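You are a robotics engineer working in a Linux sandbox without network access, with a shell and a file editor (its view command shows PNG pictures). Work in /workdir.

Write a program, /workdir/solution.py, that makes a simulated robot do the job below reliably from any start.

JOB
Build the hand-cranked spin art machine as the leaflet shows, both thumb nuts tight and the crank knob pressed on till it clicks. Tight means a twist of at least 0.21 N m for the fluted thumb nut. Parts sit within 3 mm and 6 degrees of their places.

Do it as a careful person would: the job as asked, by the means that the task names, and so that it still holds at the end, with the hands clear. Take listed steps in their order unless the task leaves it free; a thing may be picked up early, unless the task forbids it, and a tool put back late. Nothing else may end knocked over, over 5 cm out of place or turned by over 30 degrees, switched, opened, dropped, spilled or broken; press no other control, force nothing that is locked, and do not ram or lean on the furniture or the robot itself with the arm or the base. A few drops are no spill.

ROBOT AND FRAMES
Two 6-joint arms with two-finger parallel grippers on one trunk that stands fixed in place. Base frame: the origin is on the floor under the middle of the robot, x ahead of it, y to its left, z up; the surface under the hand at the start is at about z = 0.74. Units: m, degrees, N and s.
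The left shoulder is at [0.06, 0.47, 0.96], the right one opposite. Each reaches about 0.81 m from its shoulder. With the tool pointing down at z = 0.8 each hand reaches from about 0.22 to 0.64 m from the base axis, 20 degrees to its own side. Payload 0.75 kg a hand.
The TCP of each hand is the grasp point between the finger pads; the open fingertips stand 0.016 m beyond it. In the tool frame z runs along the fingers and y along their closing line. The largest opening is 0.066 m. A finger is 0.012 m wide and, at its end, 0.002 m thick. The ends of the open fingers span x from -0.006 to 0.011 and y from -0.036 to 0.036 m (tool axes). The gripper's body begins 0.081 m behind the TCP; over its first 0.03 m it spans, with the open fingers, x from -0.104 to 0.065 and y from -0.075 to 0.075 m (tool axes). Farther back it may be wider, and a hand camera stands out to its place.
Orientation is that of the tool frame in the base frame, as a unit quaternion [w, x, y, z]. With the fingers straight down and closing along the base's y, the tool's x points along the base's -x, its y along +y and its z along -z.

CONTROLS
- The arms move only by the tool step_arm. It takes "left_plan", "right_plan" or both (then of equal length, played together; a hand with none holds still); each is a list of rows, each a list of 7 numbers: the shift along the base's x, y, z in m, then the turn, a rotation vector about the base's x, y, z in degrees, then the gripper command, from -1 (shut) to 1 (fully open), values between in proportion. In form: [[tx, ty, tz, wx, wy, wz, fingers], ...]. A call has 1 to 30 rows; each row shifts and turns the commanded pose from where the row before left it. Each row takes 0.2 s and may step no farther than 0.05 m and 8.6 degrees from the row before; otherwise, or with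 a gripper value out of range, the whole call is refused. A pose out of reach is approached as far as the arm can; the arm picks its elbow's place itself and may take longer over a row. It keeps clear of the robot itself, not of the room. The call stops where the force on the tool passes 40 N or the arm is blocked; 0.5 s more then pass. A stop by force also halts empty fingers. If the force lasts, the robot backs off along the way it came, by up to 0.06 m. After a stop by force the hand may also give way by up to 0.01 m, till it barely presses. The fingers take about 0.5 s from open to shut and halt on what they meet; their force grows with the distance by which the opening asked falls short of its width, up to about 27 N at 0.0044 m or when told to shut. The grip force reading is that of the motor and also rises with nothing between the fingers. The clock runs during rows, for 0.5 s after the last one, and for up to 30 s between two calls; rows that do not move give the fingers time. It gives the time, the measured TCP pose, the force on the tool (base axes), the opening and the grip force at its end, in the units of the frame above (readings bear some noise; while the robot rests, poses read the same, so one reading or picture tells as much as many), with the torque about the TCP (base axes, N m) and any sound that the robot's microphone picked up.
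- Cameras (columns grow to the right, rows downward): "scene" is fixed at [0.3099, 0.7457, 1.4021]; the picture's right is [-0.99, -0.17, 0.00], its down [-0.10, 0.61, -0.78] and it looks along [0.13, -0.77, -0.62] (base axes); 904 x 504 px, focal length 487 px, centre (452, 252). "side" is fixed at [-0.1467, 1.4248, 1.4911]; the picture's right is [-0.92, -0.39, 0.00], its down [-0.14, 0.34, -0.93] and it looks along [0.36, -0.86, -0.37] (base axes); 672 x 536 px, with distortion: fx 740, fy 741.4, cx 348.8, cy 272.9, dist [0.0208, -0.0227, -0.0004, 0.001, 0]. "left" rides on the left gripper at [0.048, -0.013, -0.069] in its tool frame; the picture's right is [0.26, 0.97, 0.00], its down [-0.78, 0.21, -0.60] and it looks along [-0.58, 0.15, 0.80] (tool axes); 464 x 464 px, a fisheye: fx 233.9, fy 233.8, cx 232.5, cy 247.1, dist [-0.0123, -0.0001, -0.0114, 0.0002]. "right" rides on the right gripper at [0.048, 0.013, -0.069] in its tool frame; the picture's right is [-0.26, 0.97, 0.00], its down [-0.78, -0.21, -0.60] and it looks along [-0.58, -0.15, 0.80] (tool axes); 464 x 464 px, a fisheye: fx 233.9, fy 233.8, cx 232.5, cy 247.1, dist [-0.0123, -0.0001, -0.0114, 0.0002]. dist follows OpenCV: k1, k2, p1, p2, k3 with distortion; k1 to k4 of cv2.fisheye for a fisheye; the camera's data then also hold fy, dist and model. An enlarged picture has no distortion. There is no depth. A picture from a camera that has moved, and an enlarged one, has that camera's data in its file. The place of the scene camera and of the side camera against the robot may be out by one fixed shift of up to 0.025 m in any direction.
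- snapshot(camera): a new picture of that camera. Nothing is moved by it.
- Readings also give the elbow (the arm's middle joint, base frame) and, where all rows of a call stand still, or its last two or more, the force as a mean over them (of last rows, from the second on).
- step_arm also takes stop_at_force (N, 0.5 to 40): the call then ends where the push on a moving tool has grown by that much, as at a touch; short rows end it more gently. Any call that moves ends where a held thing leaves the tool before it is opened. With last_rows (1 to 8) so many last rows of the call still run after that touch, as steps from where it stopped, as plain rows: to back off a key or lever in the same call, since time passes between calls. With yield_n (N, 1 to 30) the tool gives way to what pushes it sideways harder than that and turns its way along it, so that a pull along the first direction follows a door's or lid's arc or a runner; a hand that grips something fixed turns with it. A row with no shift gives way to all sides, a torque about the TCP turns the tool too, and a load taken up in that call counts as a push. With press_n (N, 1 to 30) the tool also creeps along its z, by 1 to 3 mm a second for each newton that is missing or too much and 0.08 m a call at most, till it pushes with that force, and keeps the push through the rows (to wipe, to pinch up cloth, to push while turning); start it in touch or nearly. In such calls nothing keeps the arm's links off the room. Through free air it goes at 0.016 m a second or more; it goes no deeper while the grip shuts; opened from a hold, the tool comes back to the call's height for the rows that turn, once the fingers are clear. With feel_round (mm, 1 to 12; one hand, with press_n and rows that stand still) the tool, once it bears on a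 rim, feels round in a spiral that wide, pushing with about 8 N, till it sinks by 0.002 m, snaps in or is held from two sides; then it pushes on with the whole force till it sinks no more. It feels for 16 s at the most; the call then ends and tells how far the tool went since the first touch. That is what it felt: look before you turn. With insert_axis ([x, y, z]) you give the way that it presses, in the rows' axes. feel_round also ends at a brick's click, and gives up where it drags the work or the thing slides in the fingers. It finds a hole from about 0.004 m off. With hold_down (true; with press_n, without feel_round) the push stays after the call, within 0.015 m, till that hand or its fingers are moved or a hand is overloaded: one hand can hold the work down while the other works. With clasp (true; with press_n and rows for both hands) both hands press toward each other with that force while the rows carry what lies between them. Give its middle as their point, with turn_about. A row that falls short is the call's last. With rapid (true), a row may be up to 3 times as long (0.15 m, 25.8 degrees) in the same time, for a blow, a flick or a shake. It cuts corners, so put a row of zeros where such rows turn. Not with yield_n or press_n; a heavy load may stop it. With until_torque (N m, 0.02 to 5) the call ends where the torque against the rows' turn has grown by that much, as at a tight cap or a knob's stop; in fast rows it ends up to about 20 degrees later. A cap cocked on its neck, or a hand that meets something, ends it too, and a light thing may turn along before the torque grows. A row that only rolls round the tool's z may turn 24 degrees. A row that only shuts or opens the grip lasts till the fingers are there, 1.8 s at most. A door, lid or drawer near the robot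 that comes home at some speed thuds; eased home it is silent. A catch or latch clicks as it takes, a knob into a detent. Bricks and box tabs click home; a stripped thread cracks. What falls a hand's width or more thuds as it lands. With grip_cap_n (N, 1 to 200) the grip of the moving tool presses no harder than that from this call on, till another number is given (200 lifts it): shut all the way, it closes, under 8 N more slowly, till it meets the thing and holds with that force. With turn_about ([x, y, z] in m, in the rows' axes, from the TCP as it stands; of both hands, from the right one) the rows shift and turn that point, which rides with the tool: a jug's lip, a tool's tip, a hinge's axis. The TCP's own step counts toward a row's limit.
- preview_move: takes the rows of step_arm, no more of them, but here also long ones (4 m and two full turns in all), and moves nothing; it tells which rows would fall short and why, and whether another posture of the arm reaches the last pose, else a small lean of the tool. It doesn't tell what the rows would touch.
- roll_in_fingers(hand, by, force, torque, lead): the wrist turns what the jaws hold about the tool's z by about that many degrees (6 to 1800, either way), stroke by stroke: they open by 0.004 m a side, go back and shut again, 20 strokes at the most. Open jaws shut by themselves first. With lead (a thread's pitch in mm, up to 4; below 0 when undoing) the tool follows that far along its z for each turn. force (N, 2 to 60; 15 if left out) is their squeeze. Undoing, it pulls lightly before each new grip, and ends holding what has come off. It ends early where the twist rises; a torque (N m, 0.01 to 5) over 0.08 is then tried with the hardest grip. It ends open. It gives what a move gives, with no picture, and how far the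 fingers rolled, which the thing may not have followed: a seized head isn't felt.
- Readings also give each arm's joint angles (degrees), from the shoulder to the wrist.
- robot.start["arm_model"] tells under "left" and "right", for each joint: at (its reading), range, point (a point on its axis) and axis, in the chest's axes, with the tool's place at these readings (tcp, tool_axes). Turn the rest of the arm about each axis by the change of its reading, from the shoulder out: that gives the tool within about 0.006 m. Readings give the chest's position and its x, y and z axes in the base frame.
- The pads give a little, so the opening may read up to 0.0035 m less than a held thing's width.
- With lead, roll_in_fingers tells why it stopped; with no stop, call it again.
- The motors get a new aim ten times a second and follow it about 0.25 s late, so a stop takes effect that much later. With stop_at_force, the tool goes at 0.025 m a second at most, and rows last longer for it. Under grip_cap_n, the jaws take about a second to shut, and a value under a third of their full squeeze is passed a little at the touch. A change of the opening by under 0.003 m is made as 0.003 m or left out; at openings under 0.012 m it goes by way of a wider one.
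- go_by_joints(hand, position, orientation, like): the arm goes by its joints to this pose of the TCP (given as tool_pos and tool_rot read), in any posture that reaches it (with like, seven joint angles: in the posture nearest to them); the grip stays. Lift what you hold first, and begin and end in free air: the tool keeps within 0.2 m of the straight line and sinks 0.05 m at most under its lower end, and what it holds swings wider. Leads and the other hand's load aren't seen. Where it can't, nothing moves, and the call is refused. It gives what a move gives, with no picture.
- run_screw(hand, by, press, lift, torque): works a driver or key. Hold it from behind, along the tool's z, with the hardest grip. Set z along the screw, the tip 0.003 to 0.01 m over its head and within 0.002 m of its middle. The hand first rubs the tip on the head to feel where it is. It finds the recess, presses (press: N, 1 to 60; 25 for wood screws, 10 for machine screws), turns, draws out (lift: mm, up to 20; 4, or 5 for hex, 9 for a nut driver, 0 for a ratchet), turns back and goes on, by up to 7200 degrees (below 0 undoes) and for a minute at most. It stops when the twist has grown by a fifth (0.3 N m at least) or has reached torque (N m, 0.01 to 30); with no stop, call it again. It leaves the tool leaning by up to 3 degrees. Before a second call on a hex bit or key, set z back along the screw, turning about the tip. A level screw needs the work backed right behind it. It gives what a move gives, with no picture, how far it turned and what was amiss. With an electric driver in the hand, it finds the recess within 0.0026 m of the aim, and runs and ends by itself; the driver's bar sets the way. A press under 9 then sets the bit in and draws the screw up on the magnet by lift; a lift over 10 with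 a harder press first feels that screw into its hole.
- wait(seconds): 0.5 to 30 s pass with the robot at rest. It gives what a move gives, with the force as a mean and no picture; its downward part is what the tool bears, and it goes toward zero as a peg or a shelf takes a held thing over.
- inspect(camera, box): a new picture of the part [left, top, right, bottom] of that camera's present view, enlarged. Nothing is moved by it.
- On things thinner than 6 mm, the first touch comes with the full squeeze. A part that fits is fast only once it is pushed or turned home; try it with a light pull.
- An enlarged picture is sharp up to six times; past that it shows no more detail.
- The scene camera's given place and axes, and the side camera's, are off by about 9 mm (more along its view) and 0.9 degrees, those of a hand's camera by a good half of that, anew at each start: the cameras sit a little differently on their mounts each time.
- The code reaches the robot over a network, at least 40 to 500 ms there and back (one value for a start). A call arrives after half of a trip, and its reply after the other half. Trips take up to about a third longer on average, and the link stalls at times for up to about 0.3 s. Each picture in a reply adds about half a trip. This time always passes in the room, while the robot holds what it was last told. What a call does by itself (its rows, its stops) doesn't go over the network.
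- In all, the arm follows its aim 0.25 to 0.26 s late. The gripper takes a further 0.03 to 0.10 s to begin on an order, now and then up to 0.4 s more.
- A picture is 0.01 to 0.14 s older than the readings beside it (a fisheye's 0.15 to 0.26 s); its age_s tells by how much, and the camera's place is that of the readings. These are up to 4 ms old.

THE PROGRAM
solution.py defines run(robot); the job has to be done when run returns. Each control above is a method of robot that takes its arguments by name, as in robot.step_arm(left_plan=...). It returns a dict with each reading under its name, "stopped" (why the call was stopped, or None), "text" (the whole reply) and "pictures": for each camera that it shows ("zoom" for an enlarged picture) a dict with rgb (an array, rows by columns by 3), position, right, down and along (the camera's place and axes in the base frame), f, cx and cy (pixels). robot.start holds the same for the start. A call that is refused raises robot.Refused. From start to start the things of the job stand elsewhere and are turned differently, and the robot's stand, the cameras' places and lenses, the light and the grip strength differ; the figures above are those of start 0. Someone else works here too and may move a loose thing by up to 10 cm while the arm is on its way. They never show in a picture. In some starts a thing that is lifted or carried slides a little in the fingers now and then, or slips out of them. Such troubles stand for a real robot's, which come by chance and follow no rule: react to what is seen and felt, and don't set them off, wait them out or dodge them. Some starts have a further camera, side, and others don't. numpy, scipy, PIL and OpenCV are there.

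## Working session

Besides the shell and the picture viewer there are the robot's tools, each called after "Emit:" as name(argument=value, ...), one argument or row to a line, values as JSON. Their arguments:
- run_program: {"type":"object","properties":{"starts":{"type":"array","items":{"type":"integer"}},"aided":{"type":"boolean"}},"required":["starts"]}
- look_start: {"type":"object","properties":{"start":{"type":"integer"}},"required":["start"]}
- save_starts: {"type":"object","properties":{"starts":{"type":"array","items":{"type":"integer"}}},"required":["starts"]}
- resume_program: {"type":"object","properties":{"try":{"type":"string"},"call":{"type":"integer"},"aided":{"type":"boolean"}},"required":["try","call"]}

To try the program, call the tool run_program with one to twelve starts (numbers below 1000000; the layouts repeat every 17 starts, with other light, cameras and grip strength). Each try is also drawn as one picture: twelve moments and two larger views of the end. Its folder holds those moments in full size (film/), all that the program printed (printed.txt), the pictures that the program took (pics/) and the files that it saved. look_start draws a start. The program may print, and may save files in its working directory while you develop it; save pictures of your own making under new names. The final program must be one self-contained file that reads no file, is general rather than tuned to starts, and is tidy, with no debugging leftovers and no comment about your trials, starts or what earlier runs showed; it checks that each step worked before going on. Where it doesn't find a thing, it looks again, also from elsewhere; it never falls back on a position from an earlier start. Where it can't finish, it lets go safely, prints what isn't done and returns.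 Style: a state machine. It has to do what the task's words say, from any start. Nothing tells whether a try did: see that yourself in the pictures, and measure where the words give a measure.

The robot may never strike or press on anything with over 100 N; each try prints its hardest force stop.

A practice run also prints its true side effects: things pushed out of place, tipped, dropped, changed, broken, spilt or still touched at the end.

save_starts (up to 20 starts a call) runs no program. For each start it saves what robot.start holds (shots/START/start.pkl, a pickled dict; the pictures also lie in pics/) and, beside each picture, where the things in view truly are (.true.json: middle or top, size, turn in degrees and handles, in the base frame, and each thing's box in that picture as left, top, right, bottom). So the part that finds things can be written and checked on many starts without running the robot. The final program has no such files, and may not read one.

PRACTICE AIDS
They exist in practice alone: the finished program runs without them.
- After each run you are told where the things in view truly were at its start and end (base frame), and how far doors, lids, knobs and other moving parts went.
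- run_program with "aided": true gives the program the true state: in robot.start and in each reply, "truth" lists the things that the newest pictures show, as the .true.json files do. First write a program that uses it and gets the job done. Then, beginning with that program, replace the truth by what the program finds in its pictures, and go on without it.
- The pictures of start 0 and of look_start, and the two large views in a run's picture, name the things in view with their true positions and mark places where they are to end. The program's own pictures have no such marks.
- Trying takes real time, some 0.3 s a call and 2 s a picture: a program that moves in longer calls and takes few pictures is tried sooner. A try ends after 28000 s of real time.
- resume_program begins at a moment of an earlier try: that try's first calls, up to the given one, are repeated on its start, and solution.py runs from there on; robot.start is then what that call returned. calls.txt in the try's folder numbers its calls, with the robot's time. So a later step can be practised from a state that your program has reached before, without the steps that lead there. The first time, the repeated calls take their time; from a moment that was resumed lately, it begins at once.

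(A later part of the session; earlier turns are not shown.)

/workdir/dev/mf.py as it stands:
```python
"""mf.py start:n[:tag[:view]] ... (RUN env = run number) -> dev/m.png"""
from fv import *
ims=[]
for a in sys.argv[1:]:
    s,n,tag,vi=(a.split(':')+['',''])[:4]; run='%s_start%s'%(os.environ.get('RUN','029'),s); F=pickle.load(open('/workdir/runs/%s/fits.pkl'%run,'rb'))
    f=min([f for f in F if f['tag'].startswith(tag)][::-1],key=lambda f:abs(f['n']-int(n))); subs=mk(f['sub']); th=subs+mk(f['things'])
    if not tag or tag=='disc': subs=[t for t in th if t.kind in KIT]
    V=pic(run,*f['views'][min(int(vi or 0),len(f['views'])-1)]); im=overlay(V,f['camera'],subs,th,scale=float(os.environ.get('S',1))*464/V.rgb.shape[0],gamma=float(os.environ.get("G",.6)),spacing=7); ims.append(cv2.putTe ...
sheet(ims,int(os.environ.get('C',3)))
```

Emit:
run_program(
  starts=[80,81,82,83,84,85,86,87,88,89,90,91],
)

```text
start 80: the program ran to its end; ended at 1733 s after 1238 calls; force stops 0; side effects: none; picture: runs/032_start80/film.png
truly, at the start (base frame, m): spin art base middle [0.384, 0.0, 0.777], turned -90.0 degrees; brass bush middle [0.227, -0.119, 0.744], turned -171.0 degrees; brass bush middle [0.262, 0.063, 0.744], turned -163.0 degrees; brass bush middle [0.227, 0.134, 0.744], turned 123.0 degrees; crank gear middle [0.489, -0.275, 0.767], turned -90.0 degrees; double gear middle [0.461, -0.429, 0.755], turned -74.0 degrees; spindle gear middle [0.587, -0.457, 0.775], turned 98.0 degrees; spacer pillar middle [0.191, -0.12, 0.76], turned -95.0 degrees; spacer pillar middle [0.576, -0.055, 0.76], turned -178.0 degrees; bridge bar middle [0.519, -0.026, 0.75], turned -90.0 degrees; spin paint bottle middle [0.341, -0.339, 0.784], turned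 -21.0 degrees; spin paint bottle middle [0.242, -0.236, 0.784], turned 93.0 degrees; splash bowl middle [0.387, 0.359, 0.766], turned -103.0 degrees; canvas cradle middle [0.336, -0.252, 0.752], turned -7.0 degrees; mini canvas middle [0.31, -0.521, 0.748], turned 158.0 degrees; guard ring middle [0.662, 0.284, 0.748], turned 94.0 degrees
truly, at the end (base frame, m): spin art base middle [0.383, 0.0, 0.777], turned -90.0 degrees; brass bush middle [0.383, 0.057, 0.761], turned 52.0 degrees; brass bush middle [0.383, -0.084, 0.761], turned -118.0 degrees; brass bush middle [0.383, -0.011, 0.761], turned -103.0 degrees; crank gear middle [0.383, -0.085, 0.792], turned -89.0 degrees; double gear middle [0.383, -0.012, 0.78], turned -21.0 degrees; spindle gear middle [0.383, 0.056, 0.8], turned 179.0 degrees; spacer pillar middle [0.383, 0.158, 0.777], turned -93.0 degrees; spacer pillar middle [0.383, -0.158, 0.777], turned 156.0 degrees; bridge bar middle [0.382, 0.001, 0.808], turned -90.0 degrees; spin paint bottle middle [0.333, 0.158, 0.801], turned 143.0 degrees; spin paint bottle middle [0.434, 0.159, 0.801], turned 108.0 degrees; splash bowl middle [0.382, 0.057, 0.832], turned -134.0 degrees; canvas cradle middle [0.383, 0.056, 0.835], turned 90.0 degrees; mini canvas middle [0.383, 0.057, 0.848], turned 90.0 degrees; guard ring middle [0.383, 0.056, 0.858], turned -12.0 degrees

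start 81: the program ran to its end; ended at 2053 s after 1314 calls; force stops 0; side effects: none; picture: runs/032_start81/film.png
truly, at the start (base frame, m): spin art base middle [0.434, 0.0, 0.777], turned -90.0 degrees; brass bush middle [0.254, -0.136, 0.744], turned -164.0 degrees; brass bush middle [0.272, 0.064, 0.744], turned 173.0 degrees; brass bush middle [0.332, 0.172, 0.744], turned -174.0 degrees; crank gear middle [0.565, -0.271, 0.767], turned -96.0 degrees; double gear middle [0.448, -0.494, 0.755], turned -178.0 degrees; spindle gear middle [0.624, -0.409, 0.775], turned 144.0 degrees; spacer pillar middle [0.283, -0.31, 0.76], turned -53.0 degrees; spacer pillar middle [0.281, -0.249, 0.76], turned -152.0 degrees; bridge bar middle [0.594, -0.014, 0.75], turned -85.0 degrees; spin paint bottle middle [0.318, -0.139, 0.784], turned -141.0 degrees; spin paint bottle middle [0.314, -0.447, 0.784], turned 166.0 degrees; splash bowl middle [0.341, 0.364, 0.766], turned -38.0 degrees; canvas cradle middle [0.403, -0.247, 0.752], turned 18.0 degrees; mini canvas middle [0.418, -0.387, 0.748], turned 169.0 degrees; guard ring middle [0.602, 0.424, 0.748], turned -154.0 degrees
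truly, at the end (base frame, m): spin art base middle [0.434, 0.0, 0.777], turned -90.0 degrees; brass bush middle [0.434, 0.056, 0.761], turned -59.0 degrees; brass bush middle [0.434, -0.084, 0.761], turned -171.0 degrees; brass bush middle [0.434, -0.012, 0.761], turned 170.0 degrees; crank gear middle [0.434, -0.084, 0.792], turned -88.0 degrees; double gear middle [0.434, -0.012, 0.78], turned -122.0 degrees; spindle gear middle [0.434, 0.056, 0.8], turned -179.0 degrees; spacer pillar middle [0.434, -0.158, 0.777], turned -84.0 degrees; spacer pillar middle [0.434, 0.159, 0.777], turned -141.0 degrees; bridge bar middle [0.434, 0.0, 0.808], turned -90.0 degrees; spin paint bottle middle [0.384, 0.158, 0.801], turned -111.0 degrees; spin paint bottle middle [0.484, 0.159, 0.801], turned -74.0 degrees; splash bowl middle [0.434, 0.056, 0.832], turned -69.0 degrees; canvas cradle middle [0.434, 0.057, 0.835], turned 91.0 degrees; mini canvas middle [0.434, 0.056, 0.848], turned 91.0 degrees; guard ring middle [0.435, 0.057, 0.858], turned 159.0 degrees

start 82: the program ran to its end; ended at 2005 s after 1245 calls; force stops 0; side effects: none; picture: runs/032_start82/film.png
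truly, at the start (base frame, m): spin art base middle [0.434, -0.112, 0.777], turned -92.0 degrees; brass bush middle [0.293, -0.153, 0.744], turned 168.0 degrees; brass bush middle [0.287, 0.159, 0.744], turned -110.0 degrees; brass bush middle [0.35, 0.14, 0.744], turned 94.0 degrees; crank gear middle [0.555, -0.431, 0.767], turned 176.0 degrees; double gear middle [0.444, -0.647, 0.755], turned -19.0 degrees; spindle gear middle [0.699, -0.442, 0.775], turned 24.0 degrees; spacer pillar middle [0.324, 0.069, 0.76], turned 137.0 degrees; spacer pillar middle [0.364, -0.455, 0.76], turned 56.0 degrees; bridge bar middle [0.573, -0.135, 0.75], turned -90.0 degrees; spin paint bottle middle [0.287, -0.605, 0.784], turned -47.0 degrees; spin paint bottle middle [0.549, -0.551, 0.784], turned -77.0 degrees; splash bowl middle [0.403, 0.3, 0.766], turned 30.0 degrees; canvas cradle middle [0.388, -0.353, 0.752], turned 1.0 degrees; mini canvas middle [0.292, -0.46, 0.748], turned 86.0 degrees; guard ring middle [0.677, 0.295, 0.748], turned 170.0 degrees
truly, at the end (base frame, m): spin art base middle [0.432, -0.112, 0.777], turned -91.0 degrees; brass bush middle [0.43, -0.196, 0.761], turned 153.0 degrees; brass bush middle [0.431, -0.123, 0.761], turned -36.0 degrees; brass bush middle [0.434, -0.056, 0.761], turned -151.0 degrees; crank gear middle [0.43, -0.197, 0.792], turned -180.0 degrees; double gear middle [0.432, -0.124, 0.78], turned 55.0 degrees; spindle gear middle [0.434, -0.056, 0.8], turned 84.0 degrees; spacer pillar middle [0.436, 0.046, 0.777], turned 152.0 degrees; spacer pillar middle [0.428, -0.269, 0.777], turned 85.0 degrees; bridge bar middle [0.432, -0.112, 0.808], turned -92.0 degrees; spin paint bottle middle [0.386, 0.047, 0.801], turned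 43.0 degrees; spin paint bottle middle [0.486, 0.046, 0.801], turned -36.0 degrees; splash bowl middle [0.434, -0.057, 0.832], turned -105.0 degrees; canvas cradle middle [0.434, -0.056, 0.835], turned 88.0 degrees; mini canvas middle [0.433, -0.056, 0.848], turned 88.0 degrees; guard ring middle [0.434, -0.057, 0.858], turned 153.0 degrees

start 83: the program ran to its end; ended at 2010 s after 1327 calls; force stops 0; side effects: none; picture: runs/032_start83/film.png
truly, at the start (base frame, m): spin art base middle [0.42, -0.013, 0.777], turned -88.0 degrees; brass bush middle [0.301, 0.21, 0.744], turned 102.0 degrees; brass bush middle [0.239, 0.186, 0.744], turned -169.0 degrees; brass bush middle [0.275, -0.211, 0.744], turned -5.0 degrees; crank gear middle [0.566, -0.304, 0.767], turned -91.0 degrees; double gear middle [0.507, -0.51, 0.755], turned 68.0 degrees; spindle gear middle [0.634, -0.409, 0.775], turned 24.0 degrees; spacer pillar middle [0.28, -0.078, 0.76], turned 6.0 degrees; spacer pillar middle [0.244, 0.054, 0.76], turned -53.0 degrees; bridge bar middle [0.574, -0.002, 0.75], turned -87.0 degrees; spin paint bottle middle [0.388, -0.441, 0.784], turned 176.0 degrees; spin paint bottle middle [0.31, -0.443, 0.784], turned -1.0 degrees; splash bowl middle [0.354, 0.325, 0.766], turned -90.0 degrees; canvas cradle middle [0.415, -0.256, 0.752], turned 5.0 degrees; mini canvas middle [0.389, -0.338, 0.748], turned 7.0 degrees; guard ring middle [0.633, 0.395, 0.748], turned 15.0 degrees
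truly, at the end (base frame, m): spin art base middle [0.417, -0.013, 0.777], turned -89.0 degrees; brass bush middle [0.416, 0.043, 0.761], turned -45.0 degrees; brass bush middle [0.419, -0.098, 0.761], turned -3.0 degrees; crank gear middle [0.418, -0.098, 0.792], turned -85.0 degrees; double gear middle [0.417, -0.025, 0.78], turned 129.0 degrees; spindle gear middle [0.416, 0.043, 0.8], turned 87.0 degrees; spacer pillar middle [0.419, -0.172, 0.777], turned -23.0 degrees; spacer pillar middle [0.414, 0.145, 0.777], turned 66.0 degrees; bridge bar middle [0.416, -0.013, 0.808], turned -89.0 degrees; spin paint bottle middle [0.363, 0.144, 0.801], turned -79.0 degrees; spin paint bottle middle [0.463, 0.146, 0.801], turned 105.0 degrees; splash bowl middle [0.415, 0.043, 0.832], turned -104.0 degrees; canvas cradle middle [0.416, 0.043, 0.835], turned 92.0 degrees; mini canvas middle [0.415, 0.042, 0.848], turned -88.0 degrees; guard ring middle [0.414, 0.044, 0.858], turned -28.0 degrees; crank arm middle [0.419, -0.115, 0.821], turned -88.0 degrees

start 84: the program ran to its end; ended at 1799 s after 1370 calls; force stops 0; side effects: none; picture: runs/032_start84/film.png
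truly, at the start (base frame, m): spin art base middle [0.484, 0.05, 0.777], turned -90.0 degrees; brass bush middle [0.665, 0.083, 0.744], turned 71.0 degrees; brass bush middle [0.301, -0.147, 0.744], turned 26.0 degrees; brass bush middle [0.355, 0.041, 0.744], turned -59.0 degrees; crank gear middle [0.64, -0.236, 0.767], turned -4.0 degrees; double gear middle [0.489, -0.319, 0.755], turned -103.0 degrees; spindle gear middle [0.63, -0.386, 0.775], turned -162.0 degrees; spacer pillar middle [0.314, -0.02, 0.76], turned -2.0 degrees; spacer pillar middle [0.355, -0.088, 0.76], turned -27.0 degrees; bridge bar middle [0.604, 0.042, 0.75], turned -87.0 degrees; spin paint bottle middle [0.355, -0.21, 0.784], turned -8.0 degrees; spin paint bottle middle [0.321, -0.427, 0.784], turned -27.0 degrees; splash bowl middle [0.407, 0.407, 0.766], turned -95.0 degrees; canvas cradle middle [0.443, -0.18, 0.752], turned -1.0 degrees; mini canvas middle [0.476, -0.484, 0.748], turned 0.0 degrees; guard ring middle [0.636, 0.399, 0.748], turned -81.0 degrees
truly, at the end (base frame, m): spin art base middle [0.483, 0.05, 0.777], turned -90.0 degrees; brass bush middle [0.483, 0.106, 0.761], turned 128.0 degrees; brass bush middle [0.483, 0.038, 0.761], turned 84.0 degrees; brass bush middle [0.484, -0.034, 0.761], turned -102.0 degrees; crank gear middle [0.483, -0.035, 0.792], turned -1.0 degrees; double gear middle [0.483, 0.038, 0.78], turned -110.0 degrees; spindle gear middle [0.483, 0.106, 0.8], turned -88.0 degrees; spacer pillar middle [0.483, -0.108, 0.777], turned -18.0 degrees; spacer pillar middle [0.483, 0.208, 0.777], turned 7.0 degrees; bridge bar middle [0.483, 0.05, 0.808], turned -90.0 degrees; spin paint bottle middle [0.434, 0.208, 0.801], turned 22.0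 degrees; spin paint bottle middle [0.532, 0.208, 0.801], turned 92.0 degrees; splash bowl middle [0.483, 0.106, 0.832], turned -125.0 degrees; canvas cradle middle [0.484, 0.106, 0.835], turned -90.0 degrees; mini canvas middle [0.484, 0.107, 0.848], turned 90.0 degrees; guard ring middle [0.483, 0.106, 0.858], turned -125.0 degrees

start 85: the program ran to its end; ended at 1645 s after 1160 calls; force stops 0; side effects: none; picture: runs/032_start85/film.png
truly, at the start (base frame, m): spin art base middle [0.499, -0.095, 0.777], turned -95.0 degrees; brass bush middle [0.304, -0.029, 0.744], turned -99.0 degrees; brass bush middle [0.347, 0.095, 0.744], turned -156.0 degrees; brass bush middle [0.321, -0.102, 0.744], turned -44.0 degrees; crank gear middle [0.696, -0.365, 0.767], turned -102.0 degrees; double gear middle [0.432, -0.588, 0.755], turned 72.0 degrees; spindle gear middle [0.662, -0.522, 0.775], turned 147.0 degrees; spacer pillar middle [0.287, 0.232, 0.76], turned 5.0 degrees; spacer pillar middle [0.362, -0.018, 0.76], turned -44.0 degrees; bridge bar middle [0.652, -0.085, 0.75], turned -88.0 degrees; spin paint bottle middle [0.371, -0.211, 0.784], turned -78.0 degrees; spin paint bottle middle [0.568, -0.453, 0.784], turned -5.0 degrees; splash bowl middle [0.404, 0.225, 0.766], turned -90.0 degrees; canvas cradle middle [0.451, -0.35, 0.752], turned -1.0 degrees; mini canvas middle [0.468, -0.45, 0.748], turned -168.0 degrees; guard ring middle [0.635, 0.327, 0.748], turned -168.0 degrees
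truly, at the end (base frame, m): spin art base middle [0.498, -0.094, 0.777], turned -95.0 degrees; brass bush middle [0.491, -0.179, 0.761], turned -86.0 degrees; brass bush middle [0.497, -0.106, 0.761], turned 171.0 degrees; brass bush middle [0.502, -0.038, 0.761], turned -119.0 degrees; crank gear middle [0.491, -0.179, 0.792], turned -95.0 degrees; double gear middle [0.496, -0.106, 0.78], turned 143.0 degrees; spindle gear middle [0.502, -0.038, 0.8], turned 174.0 degrees; spacer pillar middle [0.51, 0.063, 0.777], turned -76.0 degrees; spacer pillar middle [0.485, -0.252, 0.777], turned -91.0 degrees; bridge bar middle [0.497, -0.095, 0.808], turned -95.0 degrees; spin paint bottle middle [0.46, 0.067, 0.801], turned -96.0 degrees; spin paint bottle middle [0.56, 0.059, 0.801], turned 112.0 degrees; splash bowl middle [0.501, -0.038, 0.832], turned 56.0 degrees; canvas cradle middle [0.501, -0.039, 0.835], turned 85.0 degrees; mini canvas middle [0.501, -0.039, 0.848], turned 85.0 degrees; guard ring middle [0.502, -0.039, 0.858], turned -156.0 degrees

start 86: the program ran to its end; ended at 2024 s after 1287 calls; force stops 0; side effects: none; picture: runs/032_start86/film.png
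truly, at the start (base frame, m): spin art base middle [0.418, 0.028, 0.777], turned -92.0 degrees; brass bush middle [0.243, 0.215, 0.744], turned 22.0 degrees; brass bush middle [0.284, 0.185, 0.744], turned -76.0 degrees; brass bush middle [0.258, -0.032, 0.744], turned -64.0 degrees; crank gear middle [0.546, -0.265, 0.767], turned -89.0 degrees; double gear middle [0.368, -0.459, 0.755], turned 32.0 degrees; spindle gear middle [0.591, -0.405, 0.775], turned -146.0 degrees; spacer pillar middle [0.259, -0.15, 0.76], turned 1.0 degrees; spacer pillar middle [0.267, 0.095, 0.76], turned 73.0 degrees; bridge bar middle [0.584, 0.013, 0.75], turned -86.0 degrees; spin paint bottle middle [0.275, -0.241, 0.784], turned 12.0 degrees; spin paint bottle middle [0.451, -0.327, 0.784], turned 86.0 degrees; splash bowl middle [0.34, 0.352, 0.766], turned -168.0 degrees; canvas cradle middle [0.368, -0.261, 0.752], turned -6.0 degrees; mini canvas middle [0.293, -0.344, 0.748], turned -2.0 degrees; guard ring middle [0.624, 0.423, 0.748], turned -110.0 degrees
truly, at the end (base frame, m): spin art base middle [0.417, 0.028, 0.777], turned -92.0 degrees; brass bush middle [0.419, 0.085, 0.761], turned 136.0 degrees; brass bush middle [0.416, 0.017, 0.761], turned -63.0 degrees; brass bush middle [0.415, -0.056, 0.761], turned 147.0 degrees; crank gear middle [0.415, -0.056, 0.792], turned -92.0 degrees; double gear middle [0.417, 0.016, 0.78], turned 141.0 degrees; spindle gear middle [0.419, 0.085, 0.8], turned -91.0 degrees; spacer pillar middle [0.412, -0.129, 0.777], turned -101.0 degrees; spacer pillar middle [0.422, 0.186, 0.777], turned 81.0 degrees; bridge bar middle [0.417, 0.028, 0.808], turned -92.0 degrees; spin paint bottle middle [0.372, 0.188, 0.801], turned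 26.0 degrees; spin paint bottle middle [0.472, 0.184, 0.801], turned -156.0 degrees; splash bowl middle [0.418, 0.084, 0.832], turned 147.0 degrees; canvas cradle middle [0.418, 0.085, 0.835], turned 89.0 degrees; mini canvas middle [0.418, 0.085, 0.848], turned 89.0 degrees; guard ring middle [0.417, 0.085, 0.858], turned -172.0 degrees

start 87: the program ran to its end; ended at 1833 s after 1126 calls; force stops 0; side effects: none; picture: runs/032_start87/film.png
truly, at the start (base frame, m): spin art base middle [0.384, -0.05, 0.777], turned -90.0 degrees; brass bush middle [0.212, -0.064, 0.744], turned 123.0 degrees; brass bush middle [0.235, 0.079, 0.744], turned -126.0 degrees; brass bush middle [0.209, 0.181, 0.744], turned 171.0 degrees; crank gear middle [0.513, -0.326, 0.767], turned -80.0 degrees; double gear middle [0.505, -0.478, 0.755], turned -71.0 degrees; spindle gear middle [0.379, -0.569, 0.775], turned 80.0 degrees; spacer pillar middle [0.278, -0.053, 0.76], turned -151.0 degrees; spacer pillar middle [0.277, 0.193, 0.76], turned 180.0 degrees; bridge bar middle [0.542, -0.035, 0.75], turned -91.0 degrees; spin paint bottle middle [0.272, -0.123, 0.784], turned -137.0 degrees; spin paint bottle middle [0.252, -0.479, 0.784], turned -38.0 degrees; splash bowl middle [0.302, 0.328, 0.766], turned -174.0 degrees; canvas cradle middle [0.388, -0.326, 0.752], turned -93.0 degrees; mini canvas middle [0.248, -0.395, 0.748], turned 170.0 degrees; guard ring middle [0.572, 0.391, 0.748], turned 150.0 degrees
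truly, at the end (base frame, m): spin art base middle [0.383, -0.051, 0.777], turned -90.0 degrees; brass bush middle [0.383, -0.063, 0.761], turned -11.0 degrees; brass bush middle [0.382, -0.136, 0.761], turned 116.0 degrees; brass bush middle [0.383, 0.005, 0.761], turned -49.0 degrees; crank gear middle [0.383, -0.136, 0.792], turned -89.0 degrees; double gear middle [0.383, -0.063, 0.78], turned -15.0 degrees; spindle gear middle [0.383, 0.005, 0.8], turned -179.0 degrees; spacer pillar middle [0.382, -0.209, 0.777], turned -179.0 degrees; spacer pillar middle [0.383, 0.107, 0.777], turned -179.0 degrees; bridge bar middle [0.383, -0.052, 0.808], turned -90.0 degrees; spin paint bottle middle [0.334, 0.107, 0.801], turned -108.0 degrees; spin paint bottle middle [0.433, 0.106, 0.801], turned 53.0 degrees; splash bowl middle [0.384, 0.005, 0.832], turned 171.0 degrees; canvas cradle middle [0.383, 0.005, 0.835], turned -90.0 degrees; mini canvas middle [0.384, 0.005, 0.848], turned 89.0 degrees; guard ring middle [0.384, 0.005, 0.858], turned 106.0 degrees

start 88: the program ran to its end; ended at 1665 s after 1280 calls; force stops 0; side effects: none; picture: runs/032_start88/film.png
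truly, at the start (base frame, m): spin art base middle [0.478, -0.022, 0.777], turned -92.0 degrees; brass bush middle [0.345, -0.036, 0.744], turned -119.0 degrees; brass bush middle [0.304, 0.088, 0.744], turned 154.0 degrees; brass bush middle [0.329, -0.243, 0.744], turned -37.0 degrees; crank gear middle [0.597, -0.309, 0.767], turned -88.0 degrees; double gear middle [0.671, -0.481, 0.755], turned -177.0 degrees; spindle gear middle [0.518, -0.548, 0.775], turned -31.0 degrees; spacer pillar middle [0.368, 0.112, 0.76], turned 36.0 degrees; spacer pillar middle [0.323, 0.205, 0.76], turned 38.0 degrees; bridge bar middle [0.606, -0.055, 0.75], turned -92.0 degrees; spin paint bottle middle [0.476, -0.395, 0.784], turned -179.0 degrees; spin paint bottle middle [0.351, -0.346, 0.784], turned -122.0 degrees; splash bowl middle [0.417, 0.355, 0.766], turned 175.0 degrees; canvas cradle middle [0.452, -0.308, 0.752], turned 2.0 degrees; mini canvas middle [0.357, -0.465, 0.748], turned 104.0 degrees; guard ring middle [0.683, 0.378, 0.748], turned -78.0 degrees
truly, at the end (base frame, m): spin art base middle [0.477, -0.022, 0.777], turned -92.0 degrees; brass bush middle [0.479, 0.034, 0.761], turned -107.0 degrees; brass bush middle [0.477, -0.034, 0.761], turned 121.0 degrees; brass bush middle [0.474, -0.107, 0.761], turned 66.0 degrees; crank gear middle [0.474, -0.107, 0.792], turned -95.0 degrees; double gear middle [0.477, -0.034, 0.78], turned -112.0 degrees; spindle gear middle [0.479, 0.034, 0.8], turned -6.0 degrees; spacer pillar middle [0.471, -0.18, 0.777], turned 11.0 degrees; spacer pillar middle [0.483, 0.135, 0.777], turned 50.0 degrees; bridge bar middle [0.478, -0.022, 0.808], turned -92.0 degrees; spin paint bottle middle [0.433, 0.137,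 0.801], turned -61.0 degrees; spin paint bottle middle [0.533, 0.133, 0.801], turned -95.0 degrees; splash bowl middle [0.48, 0.034, 0.832], turned 172.0 degrees; canvas cradle middle [0.479, 0.034, 0.835], turned -93.0 degrees; mini canvas middle [0.479, 0.033, 0.848], turned 88.0 degrees; guard ring middle [0.481, 0.034, 0.858], turned -64.0 degrees

start 89: the program ran to its end; ended at 1604 s after 1099 calls; force stops 0; side effects: none; picture: runs/032_start89/film.png
truly, at the start (base frame, m): spin art base middle [0.449, -0.062, 0.777], turned -91.0 degrees; brass bush middle [0.273, -0.066, 0.744], turned -172.0 degrees; brass bush middle [0.325, -0.079, 0.744], turned -162.0 degrees; brass bush middle [0.327, 0.024, 0.744], turned 27.0 degrees; crank gear middle [0.525, -0.323, 0.767], turned -90.0 degrees; double gear middle [0.449, -0.445, 0.755], turned -90.0 degrees; spindle gear middle [0.557, -0.432, 0.775], turned -128.0 degrees; spacer pillar middle [0.278, 0.046, 0.76], turned -40.0 degrees; spacer pillar middle [0.343, 0.124, 0.76], turned 36.0 degrees; bridge bar middle [0.572, -0.056, 0.75], turned -89.0 degrees; spin paint bottle middle [0.301, -0.276, 0.784], turned -133.0 degrees; spin paint bottle middle [0.545, -0.563, 0.784], turned -173.0 degrees; splash bowl middle [0.337, 0.297, 0.766], turned -77.0 degrees; canvas cradle middle [0.671, -0.355, 0.752], turned -106.0 degrees; mini canvas middle [0.316, -0.474, 0.748], turned 34.0 degrees; guard ring middle [0.568, 0.307, 0.748], turned -179.0 degrees
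truly, at the end (base frame, m): spin art base middle [0.449, -0.061, 0.777], turned -91.0 degrees; brass bush middle [0.449, -0.073, 0.761], turned -128.0 degrees; brass bush middle [0.447, -0.146, 0.761], turned -134.0 degrees; brass bush middle [0.449, -0.005, 0.761], turned -97.0 degrees; crank gear middle [0.447, -0.146, 0.792], turned -88.0 degrees; double gear middle [0.448, -0.073, 0.78], turned -47.0 degrees; spindle gear middle [0.449, -0.005, 0.8], turned -89.0 degrees; spacer pillar middle [0.447, -0.219, 0.777], turned -47.0 degrees; spacer pillar middle [0.451, 0.096, 0.777], turned 28.0 degrees; bridge bar middle [0.449, -0.062, 0.808], turned -91.0 degrees; spin paint bottle middle [0.401, 0.098, 0.801], turned 135.0 degrees; spin paint bottle middle [0.501, 0.096, 0.801], turned -69.0 degrees; splash bowl middle [0.45, -0.006, 0.832], turned -153.0 degrees; canvas cradle middle [0.449, -0.006, 0.835], turned -89.0 degrees; mini canvas middle [0.449, -0.006, 0.848], turned -90.0 degrees; guard ring middle [0.451, -0.006, 0.858], turned -164.0 degrees

start 90: the program ran to its end; ended at 1774 s after 1291 calls; force stops 0; side effects: none; picture: runs/032_start90/film.png
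truly, at the start (base frame, m): spin art base middle [0.474, -0.011, 0.777], turned -88.0 degrees; brass bush middle [0.355, 0.011, 0.744], turned 89.0 degrees; brass bush middle [0.392, 0.235, 0.744], turned -23.0 degrees; brass bush middle [0.348, -0.183, 0.744], turned -168.0 degrees; crank gear middle [0.618, -0.28, 0.767], turned -74.0 degrees; double gear middle [0.48, -0.498, 0.755], turned 85.0 degrees; spindle gear middle [0.376, -0.505, 0.775], turned -138.0 degrees; spacer pillar middle [0.288, -0.286, 0.76], turned 117.0 degrees; spacer pillar middle [0.309, 0.02, 0.76], turned -116.0 degrees; bridge bar middle [0.606, -0.009, 0.75], turned -90.0 degrees; spin paint bottle middle [0.601, -0.425, 0.784], turned 25.0 degrees; spin paint bottle middle [0.34, -0.276, 0.784], turned 103.0 degrees; splash bowl middle [0.407, 0.383, 0.766], turned -73.0 degrees; canvas cradle middle [0.468, -0.267, 0.752], turned 3.0 degrees; mini canvas middle [0.37, -0.362, 0.748], turned 11.0 degrees; guard ring middle [0.715, 0.391, 0.748], turned 94.0 degrees
truly, at the end (base frame, m): spin art base middle [0.472, -0.012, 0.777], turned -88.0 degrees; brass bush middle [0.472, -0.024, 0.761], turned -22.0 degrees; brass bush middle [0.47, 0.044, 0.761], turned -68.0 degrees; brass bush middle [0.475, -0.096, 0.761], turned -62.0 degrees; crank gear middle [0.474, -0.097, 0.792], turned 3.0 degrees; double gear middle [0.472, -0.024, 0.78], turned 142.0 degrees; spindle gear middle [0.47, 0.044, 0.8], turned -180.0 degrees; spacer pillar middle [0.467, 0.147, 0.777], turned -122.0 degrees; spacer pillar middle [0.477, -0.169, 0.777], turned -158.0 degrees; bridge bar middle [0.472, -0.012, 0.808], turned -88.0 degrees; spin paint bottle middle [0.417, 0.145, 0.801],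 turned 131.0 degrees; spin paint bottle middle [0.518, 0.148, 0.801], turned 135.0 degrees; splash bowl middle [0.471, 0.044, 0.832], turned -117.0 degrees; canvas cradle middle [0.47, 0.044, 0.835], turned 90.0 degrees; mini canvas middle [0.471, 0.044, 0.848], turned 90.0 degrees; guard ring middle [0.47, 0.044, 0.858], turned 4.0 degrees

start 91: the program ran to its end; ended at 2294 s after 1369 calls; force stops 0; side effects: none; picture: runs/032_start91/film.png
truly, at the start (base frame, m): spin art base middle [0.484, 0.0, 0.777], turned -90.0 degrees; brass bush middle [0.336, 0.157, 0.744], turned 28.0 degrees; brass bush middle [0.362, 0.026, 0.744], turned -99.0 degrees; brass bush middle [0.31, -0.153, 0.744], turned 85.0 degrees; crank gear middle [0.643, -0.293, 0.767], turned -115.0 degrees; double gear middle [0.448, -0.507, 0.755], turned 133.0 degrees; spindle gear middle [0.708, -0.419, 0.775], turned 168.0 degrees; spacer pillar middle [0.377, 0.094, 0.76], turned 125.0 degrees; spacer pillar middle [0.318, -0.285, 0.76], turned 86.0 degrees; bridge bar middle [0.595, 0.033, 0.75], turned -90.0 degrees; spin paint bottle middle [0.31, -0.477, 0.784], turned 81.0 degrees; spin paint bottle middle [0.599, -0.468, 0.784], turned -69.0 degrees; splash bowl middle [0.37, 0.378, 0.766], turned -180.0 degrees; canvas cradle middle [0.495, -0.278, 0.752], turned -110.0 degrees; mini canvas middle [0.353, -0.35, 0.748], turned -17.0 degrees; guard ring middle [0.585, 0.391, 0.748], turned 72.0 degrees
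truly, at the end (base frame, m): spin art base middle [0.482, -0.002, 0.777], turned -91.0 degrees; brass bush middle [0.483, 0.054, 0.761], turned 67.0 degrees; brass bush middle [0.482, -0.014, 0.761], turned -66.0 degrees; brass bush middle [0.482, -0.087, 0.761], turned 98.0 degrees; crank gear middle [0.481, -0.087, 0.792], turned -1.0 degrees; double gear middle [0.482, -0.014, 0.78], turned -143.0 degrees; spindle gear middle [0.483, 0.054, 0.8], turned -93.0 degrees; spacer pillar middle [0.484, 0.156, 0.777], turned 146.0 degrees; spacer pillar middle [0.481, -0.16, 0.777], turned 101.0 degrees; bridge bar middle [0.482, -0.002, 0.808], turned -91.0 degrees; spin paint bottle middle [0.434, 0.157, 0.801], turned -175.0 degrees; spin paint bottle middle [0.534, 0.156, 0.801], turned 50.0 degrees; splash bowl middle [0.483, 0.054, 0.832], turned 150.0 degrees; canvas cradle middle [0.483, 0.054, 0.835], turned -90.0 degrees; mini canvas middle [0.482, 0.054, 0.848], turned 90.0 degrees; guard ring middle [0.483, 0.053, 0.858], turned 100.0 degrees
```

```bash
cd /workdir && python3 dev/lg.py 032 | cut -c1-420; for f in runs/032_*/log.txt; do echo $(basename $(dirname $f)) $(grep -E "  turn " $f | sed 's/.*turn //' | tr '\n' ';') $(cat $(dirname $f)/printed.txt); done
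```

```text
032_start80 |5@331 ease |7@429 sd |9@579 tw0.39 |10@661 search sd tw0.33 |11@780 sd |17@1062 sd |18@1154 snap |19@1205 
   1238(1733s) END done 19 real 3265 cpu 219 rss 245
032_start81 |0@81 feed52@170 |2@215 sd |7@500 sd |8@610 ease ease |9@691 tw0.39 |10@773 tw0.44 |11@865 sd |14@1005 sd |17@1144 sd |18@1212 sd snap |19@1304 
   1314(2053s) END done 19 real 3910 cpu 199 rss 249
032_start82 |4@276 ease |5@325 ease |9@566 tw0.42 |10@647 search sd tw0.36 |17@1029 
   1051 ! step_arm | stopped in row 5 (left hand): the held thing left the tool; the commanded pose is now the measured one [([0.4329, 0.1
   1051(1678s) SETBACK stopped in row 5 (left hand): the held thing left the tool; the commanded pose is now the measured one
   search sd |18@1124 sd snap |19@1215 
   1245(2005s) END done 19 real 3776 cpu 188 rss 245
032_start83 |5@297 feed11@335 ease |8@454 
   519(714s) SETBACK the bridge is not in its seat
   |9@567 tw0.37 |10@646 sd tw0.35 |11@760 sd sd |12@868 sd |13@934 search |14@970 sd |16@1083 search |17@1116 sd |18@1190 sd snap |19@1278 
   1327(2009s) END done 19 real 3623 cpu 219 rss 250
032_start84 |4@245 ease |5@295 sd ease |8@497 ease |9@559 sd tw0.37 |10@679 search sd tw0.37 |11@797 sd |12@873 sd |14@985 push sd |15@1073 sd |17@1172 sd |18@1244 sd snap |19@1337 
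   1370(1799s) END done 19 real 3357 cpu 262 rss 248
032_start85 |0@97 
   106(170s) SETBACK the bush is not where it was
   |2@192 search |8@465 push |9@536 tw0.35 |10@618 sd tw0.33 |11@728 sd |17@993 sd |18@1066 sd snap |19@1151 
   1160(1645s) END done 19 real 3014 cpu 177 rss 248
032_start86 |9@510 tw0.34 |10@593 search search tw0.38 |11@743 sd |12@815 sd |14@922 sd |15@996 search sd |17@1115 sd |18@1188 sd snap |19@1277 
   1287(2024s) END done 19 real 3478 cpu 233 rss 248
032_start87 |4@257 feed14@298 ease |9@516 tw0.35 |10@603 sd tw0.31 |11@711 sd sd |17@991 sd |18@1060 snap |19@1117 
   1126(1833s) END done 19 real 3433 cpu 188 rss 245
032_start88 |5@330 feed11@375 ease ease |8@502 push |9@574 tw0.33 |10@652 search sd tw0.35 |11@771 sd |12@836 sd |13@912 feed10@955 ease |16@1041 search |17@1081 sd |18@1151 sd snap |19@1244 
   1280(1665s) END done 19 real 3293 cpu 213 rss 246
032_start89 |9@478 tw0.33 |10@553 sd tw0.34 |11@677 sd |17@939 sd |18@1009 sd snap |19@1090 
   1099(1604s) END done 19 real 3069 cpu 206 rss 245
032_start90 |1@125 ease |7@402 sd |8@483 
   499 ! step_arm | stopped in row 7 (left hand): the held thing left the tool; the commanded pose is now the measured one [([0.5255, 0.0
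   499(622s) SETBACK stopped in row 7 (left hand): the held thing left the tool; the commanded pose is now the measured one
   513(640s) SETBACK the bridge is not in its seat
   search |9@575 tw0.39 |10@657 sd tw0.39 |11@773 sd |12@847 sd |14@946 sd |15@1019 sd |17@1126 sd |18@1196 sd snap |19@1281 
   1291(1774s) END done 19 real 3211 cpu 234 rss 247
032_start91 |5@331 ease |8@515 
   534 ! step_arm | stopped in row 4 (left hand): the held thing left the tool; the commanded pose is now the measured one [([0.5872, 0.0
   534(825s) SETBACK stopped in row 4 (left hand): the held thing left the tool; the commanded pose is now the measured one
   search |9@605 tw0.42 |10@686 sd tw0.34 |11@796 sd |12@868 sd |14@969 search search sd |15@1072 sd |16@1139 
   1154(1927s) SETBACK the ring has slipped
   search |17@1198 search |18@1247 sd snap |19@1334 
   1369(2293s) END done 19 real 3852 cpu 226 rss 248
032_start80 crank arm True 2.1;cradle True -15.2;crank arm True 2.1;cradle True 0.2;
032_start81 crank arm True 1.5;cradle True 1.1;
032_start82 crank arm True 2.3;cradle True -12.7;crank arm True 2.3;cradle True -0.0;
032_start83 crank arm True 5.1;crank arm True 0.2;cradle True -7.3;crank arm True 0.3;cradle True 0.7;
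032_start84 crank arm True -1.8;cradle True 14.5;crank arm True -1.6;cradle True 0.1;
032_start85 crank arm True -0.4;cradle True -0.6;
032_start86 crank arm True -0.6;cradle True 1.0;
032_start87 crank arm True 1.9;cradle True -0.3;
032_start88 crank arm True -2.5;cradle True -24.1;crank arm True -2.4;cradle True -0.3;
032_start89 crank arm True 2.7;cradle True 1.6;
032_start90 crank arm True 0.8;cradle True -1.9;
032_start91 crank arm True -0.1;cradle True -8.6;crank arm True 0.0;cradle True 0.1;
```

```bash
cd /workdir && W=900 python3 dev/lg.py 032_start81 100 185 "feed|hold|alone|sink|home|plan"; for s in 80 82 84 86 88; do echo "== $s"; grep -E "doubted nut|found \[\('nut|SEARCH 10" runs/032_start$s/log.txt | sed 's/  */ /g' | cut -c1-150; done; echo; W=300 python3 dev/lg.py 032_start83 470 530 "feed|hold|alone|SETB|plan"
```

```text
100 hold True 82 moved(tool) [0.5 0 1.1 0.2 -0.1 0 ] open 18.2
104 hold True 86 moved(tool) [-0.1 -0.1 0.2 0.1 -0.1 0 ] open 18.2
105 sink to 37.0 [-0.9 0.5 36.2 -0.1 0 0 ]
107 home 0.8 in 2 [-0.5 0.4 -0.7 0 -0.2 0.2]
118 feed to 27.0 True (0.5 -0.5|33.0)(0.3 0.5|33.0)(-0.4 0.1|31.1)(-0.1 0.5|30.7)(0.1 0.1|30.6)(-0.0 0.2|30.3)(-0.3 0.3|28.8)(-0.4 0.3|28.4)(-0.2 -0.2|28.3)(-0.2 -0.2|28.3)(-0.1 0.5|27.6) [0.8 -1. 0.2] F [7.7 8.4 -1.3]
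170 feed to 1.0 False (-0.0 0.3|27.1)(-0.0 0.3|26.8)(-0.3 0.4|25.9)(-0.2 0.4|25.6)(-0.2 0.4|25.4)(-0.2 0.5|24.6)(-0.2 0.5|24.3)(-0.1 0.5|23.6)(-0.0 0.5|23.3)(-0.0 0.4|23.0)(-0.0 0.4|22.6)(-0.0 0.3|22.4)(-0.0 0.4|22.2)(0.1 0.3|21.8)(-0.1 0.2|21.4)(-0.2 0.2|20.3)(-0.1 0.2|20.2)(-0.2 -0.0|19.0)(-0.0 0.4|18.7)(0.0 0.5|18.3)(-0.1 0.2|17.8)(-0.1 0.2|17.5)(-0.1 0.2|17.3)(0.2 0.1|17.1)(0.2 0.1|16.7)(0.0 0.4|16.3)(0.0 0.4|15.9)(-0.6 -0.1|13.9)(-0.6 -0.0|13.2)(-0.2 0.0|11.3)(-0.1 0.4|10.5)(-0.1 0.3|10.2)(-0.1 0.4|10.0)(-0.1 0.3|9.6)(-0.0 0.3|9.3)(0.0 0.3|8.8)(0.0 0.2|8.3)(-0.0 0.1|8.1)(0.0 0.3|7.7)(0.0 0.3|7.5)(-0.1 0.2|7.1)(-0.1 0.3|6.8)(0.0 0.4|6.3)(0.0 0.4|5.9)(-0.6 0.0|3.6)(-0.3 0.2|3.5)(-0.3 0.3|3.3)(-0.2 0.2|2.7)(-0.2 0.3|2.5)(-0.1 0.3|2.5)(-0.1 0.3|2.3)(-0.1 0.4|2.2) [0.9 -1.1 0.1] F [-7.3 -6.6 2.6]
175 alone bush 77 [-0.5 -0.5 -0.3 -0.1 -0.3 0 ]
175 plan 2.6 left bush [337.3 169.4] lean 14 seat cpu 0.6
180 plan 2.2 left bush [337.4 169.4] lean 14 seat cpu 0.6
== 80
582 742s doubted nut [ 286. -331.]
661 880s SEARCH 10 nut
670 887s found [('nut', 76, (210, -380, 750), 0)] missing []
== 82
647 1006s SEARCH 10 nut
668 1042s found [('nut', 90, (312, -72, 750), 0)] missing []
== 84
679 848s SEARCH 10 nut
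686 854s found [('nut', 80, (359, -287, 750), 0), ('knob', 76, (429, -141, 752), 87)] missing []
== 86
593 905s SEARCH 10 nut
625 971s SEARCH 10 nut
653 1030s found [('nut', 88, (302, 18, 750), 0)] missing ['canvas'] truth []
== 88
658 795s SEARCH 10 nut
662 802s found [('nut', 70, (472, -462, 750), 0)] missing []

472 hold True 87 moved(tool) [0.3 0.3 0.1 -0.1 -0.6 -0.5] open 27.4
476 hold True 71 moved(tool) [1.4 -0.3 0.9 -0.2 1.6 0.7] open 27.4
487 feed to 31.0 True (-0.8 -0.7|40.0)(1.6 0.4|40.8)(-1.2 -0.3|37.0)(-0.3 0.1|36.7)(-1.4 0.3|34.4)(0.6 -0.2|34.6)(0.1 0.2|32.7)(0.3 -0.0|32.4)(-2.1 -0.1|30.2) [0.2 0.1 -0.9] F [-8.3 7.3 0.7]
490 hold True 71 moved(tool) [0.6 0.1 0.4 0 0.8 -0.1] open 27.4
498 feed to 15.0 True (0.4 -0.0|25.1)(-0.7 -1.2|22.9)(0.5 -0.7|22.3)(-0.4 -0.5|20.2)(-0.0 1.4|16.8)(-0.5 0.6|13.6) [0.1 0 0.1] F [-0.8 0.5 2.4]
506 feed to 1.0 False (-0.1 0.6|9.3)(0.1 -0.2|6.7)(-0.2 -0.3|3.8)(0.2 -0.3|2.1)(0.3 -0.3|2.3)(0.4 -0.3|2.2)(0.7 -0.4|2.7)(0.8 -0.4|2.7) [-0.3 -0.2 0.1] F [0.9 -0.5 9.3]
511 alone bridge 77 [0.5 -0.7 3. -0.7 0.4 0.1]
515 alone bridge 87 [0.3 -0.9 3.2 -0.7 0.3 0.1]
519 alone bridge 88 [0.6 -0.9 2.7 -0.7 0.2 0 ]
519 SETBACK the bridge is not in its seat
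521 plan 0.9 right bridge [426.4 -14.9] lean 7 seat cpu 0.3
526 plan 0.5 right bridge [426.9 -15.1] lean 7 seat cpu 0.3
```

```bash
cd /workdir && for s in 82 84 86 88; do echo "== $s"; grep -E "found|doubted" runs/032_start$s/log.txt | sed 's/  */ /g' | python3 -c "
import sys,re
for l in sys.stdin:
    n=l.split()[0]
    if 'found' in l:
        f=re.findall(r\"\('(nut|knob|pillar)', (\d+), \(([^)]*)\)\",l); m=l.split('missing')[1].split(']')[0]
        if f or 'nut' in m: print(n,' '.join('%s:%s(%s)'%x for x in f),'M' if 'nut' in m else '',end=' | ')
    elif 'nut' in l: print(l.strip(),end=' | ')
"; echo; grep -E "plan.* nut" runs/032_start$s/log.txt | sed 's/  */ /g' | cut -c1-70 | head -3; done
```

```text
== 82
40 knob:65(314, -74, 752) pillar:87(372, -452, 761) nut:78(427, -431, 750) M | 43  M | 46  M | 52 knob:62(223, -399, 752) M | 61 pillar:87(326, 72, 760) knob:77(249, 215, 752) M | 64  M | 67  M | 71  M | 76  M | 79  M | 82  M | 90 knob:70(381, -299, 752) M | 95  M | 99 knob:77(478, 267, 752) M | 102  M | 105  M | 652  M | 656 pillar:68(505, -136, 761) M | 660  M | 664  M | 668 nut:90(312, -72, 750)  | 
566 852s plan 0.4 right nut [ 426.8 -431.1] lean 0 seat cpu 0.3
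570 859s plan 0.1 right nut [ 426.9 -431. ] lean 0 seat cpu 0.3
668 1042s plan 2.3 right nut [312.2 -71.9] lean 0 spot [298. 41.9] til
== 84
39 knob:94(355, 167, 752) nut:79(339, 111, 750) pillar:76(316, -19, 760) nut:79(360, -288, 750) pillar:90(356, -89, 760)  | 564  M | 686 nut:80(359, -287, 750) knob:76(429, -141, 752)  | 
559 660s plan 0.4 right nut [ 359.5 -287.2] lean 0 seat cpu 1.5
564 671s plan 2.4 left nut [339.1 110.3] lean 0 spot [345.6 -8.8] tilt
569 683s plan 2.0 left nut [339.1 110.4] lean 0 spot [345.7 -9. ] tilt
== 86
37 pillar:97(274, 94, 760) knob:94(551, 228, 752) nut:80(312, -141, 750) pillar:73(268, -152, 760) knob:64(305, 10, 752) M | 42  M | 47  M | 51 pillar:65(295, -275, 761) M | 57  M | 60  M | 63  M | 67 knob:63(222, 374, 752) M | 71  M | 74  M | 79  M | 84  M | 89  M | 92  M | 95  M | 98  M | 598  M | 602  M | 605  M | 609 pillar:56(337, -299, 761) M | 616  M | 619  M | 622  M | 625  M | 630  M | 633  M | 639  M | 648  M | 653 nut:88(302, 18, 750)  | 
510 761s plan 0.4 right nut [ 312.3 -141.4] lean 0 seat cpu 0.3
515 772s plan 0.0 right nut [ 312.3 -141.4] lean 0 seat cpu 0.3
653 1030s plan 0.2 left nut [302.2 17.8] lean 0 seat cpu 0.3
== 88
39 knob:94(484, 223, 752) nut:90(349, -170, 750) nut:77(472, -462, 750)  | 58 pillar:84(372, 113, 760)  | 68 pillar:96(325, 206, 761)  | 658  M | 662 nut:70(472, -462, 750)  | 
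574 661s plan 0.4 right nut [ 348.5 -170.7] lean 0 seat cpu 0.5
578 666s plan 0.0 right nut [ 348.4 -170.7] lean 0 seat cpu 0.6
652 788s plan 2.4 right nut [ 472.9 -462.3] lean 0 spot [310.6 -21.8] 
```

```bash
cd /workdir/dev && W=220 python3 lg.py 032_start84 559 564;  W=220 python3 lg.py 032_start88 652 658; W=220 python3 lg.py 032_start80 579 582; RUN=032 S=1 C=3 python3 mf.py 82:40:obs:0 86:37:obs:0 84:563:obs:1 88:657:obs:1 80:582:obs:0 84:563:obs:0;  NO=1 RUN=032 python3 - <<'E'
import subprocess,shutil
shutil.copy('m.png','m1.png')
E
```

```text
559 obs l d [-0.1 0 -0.2 0 0 0. ] base:87
559 alone bridge 87 [-0.4 0 1.1 0 -0.1 0.2]
559 CHOOSE 9 nut
559 plan 0.4 right nut [359.5 -287.2] lean 0 seat cpu 1.5
559 APPROACH 9 nut
563 obs r d [-0.4 -0.3 0.1 0 0 0 ] base:80
563 obs r d [0.1 -0.1 -0.3 0 0 0 ] cradle:86 pink bottle:80 nut:68
564 obs r d [0. 0 0. 0 0. 0.] ~nut:45
564 found [] missing ['nut']
564 CHOOSE 9 nut
564 plan 2.4 left nut [339.1 110.3] lean 0 spot [345.6 -8.8] tilt 0 cpu 1.1
564 APPROACH 9 nut
652 obs r d [0.2 0 -0.1 0 0 0 ] base:86 bridge:91
652 alone nut 65 [0.2 0.2 -0.1 1.3 -1.3 -5.1]
652 alone nut 76 [-0.6 -0.5 -4.1 1. 0.1 -11.4]
652 CHOOSE 10 nut
652 plan 2.4 right nut [472.9 -462.3] lean 0 spot [310.6 -21.8] tilt 0 cpu 0.8
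652 APPROACH 10 nut
653 aim right
656 obs r d [0. 0 0 0 0 -0.] base:85
656 obs r d [-0.2 -0.1 0.3 0 0 0 ] canvas:100 ~teal bottle:0 pink bottle:86 nut:62 cradle:95
657 obs r d [0. 0 0. 0 0. 0.] ~nut:44
658 found [] missing ['nut']
658 CHOOSE 10 nut
658 SEARCH 10 nut
579 obs r d [0 -0.1 0 0 0. 0 ] base:85
579 alone bridge 91 [-0.9 -0.3 0.6 0 -0.4 0 ]
579 CHOOSE 9 nut
579 plan 0.9 right nut [286. -331.] lean 0 seat cpu 0.6
579 APPROACH 9 nut
582 obs r d [-0.5 -0.8 -0.2 0 0 0.1] ~canvas:100 pink bottle:83 cradle:95 teal bottle:82 ~nut:0
582 doubted nut [286. -331.]
```

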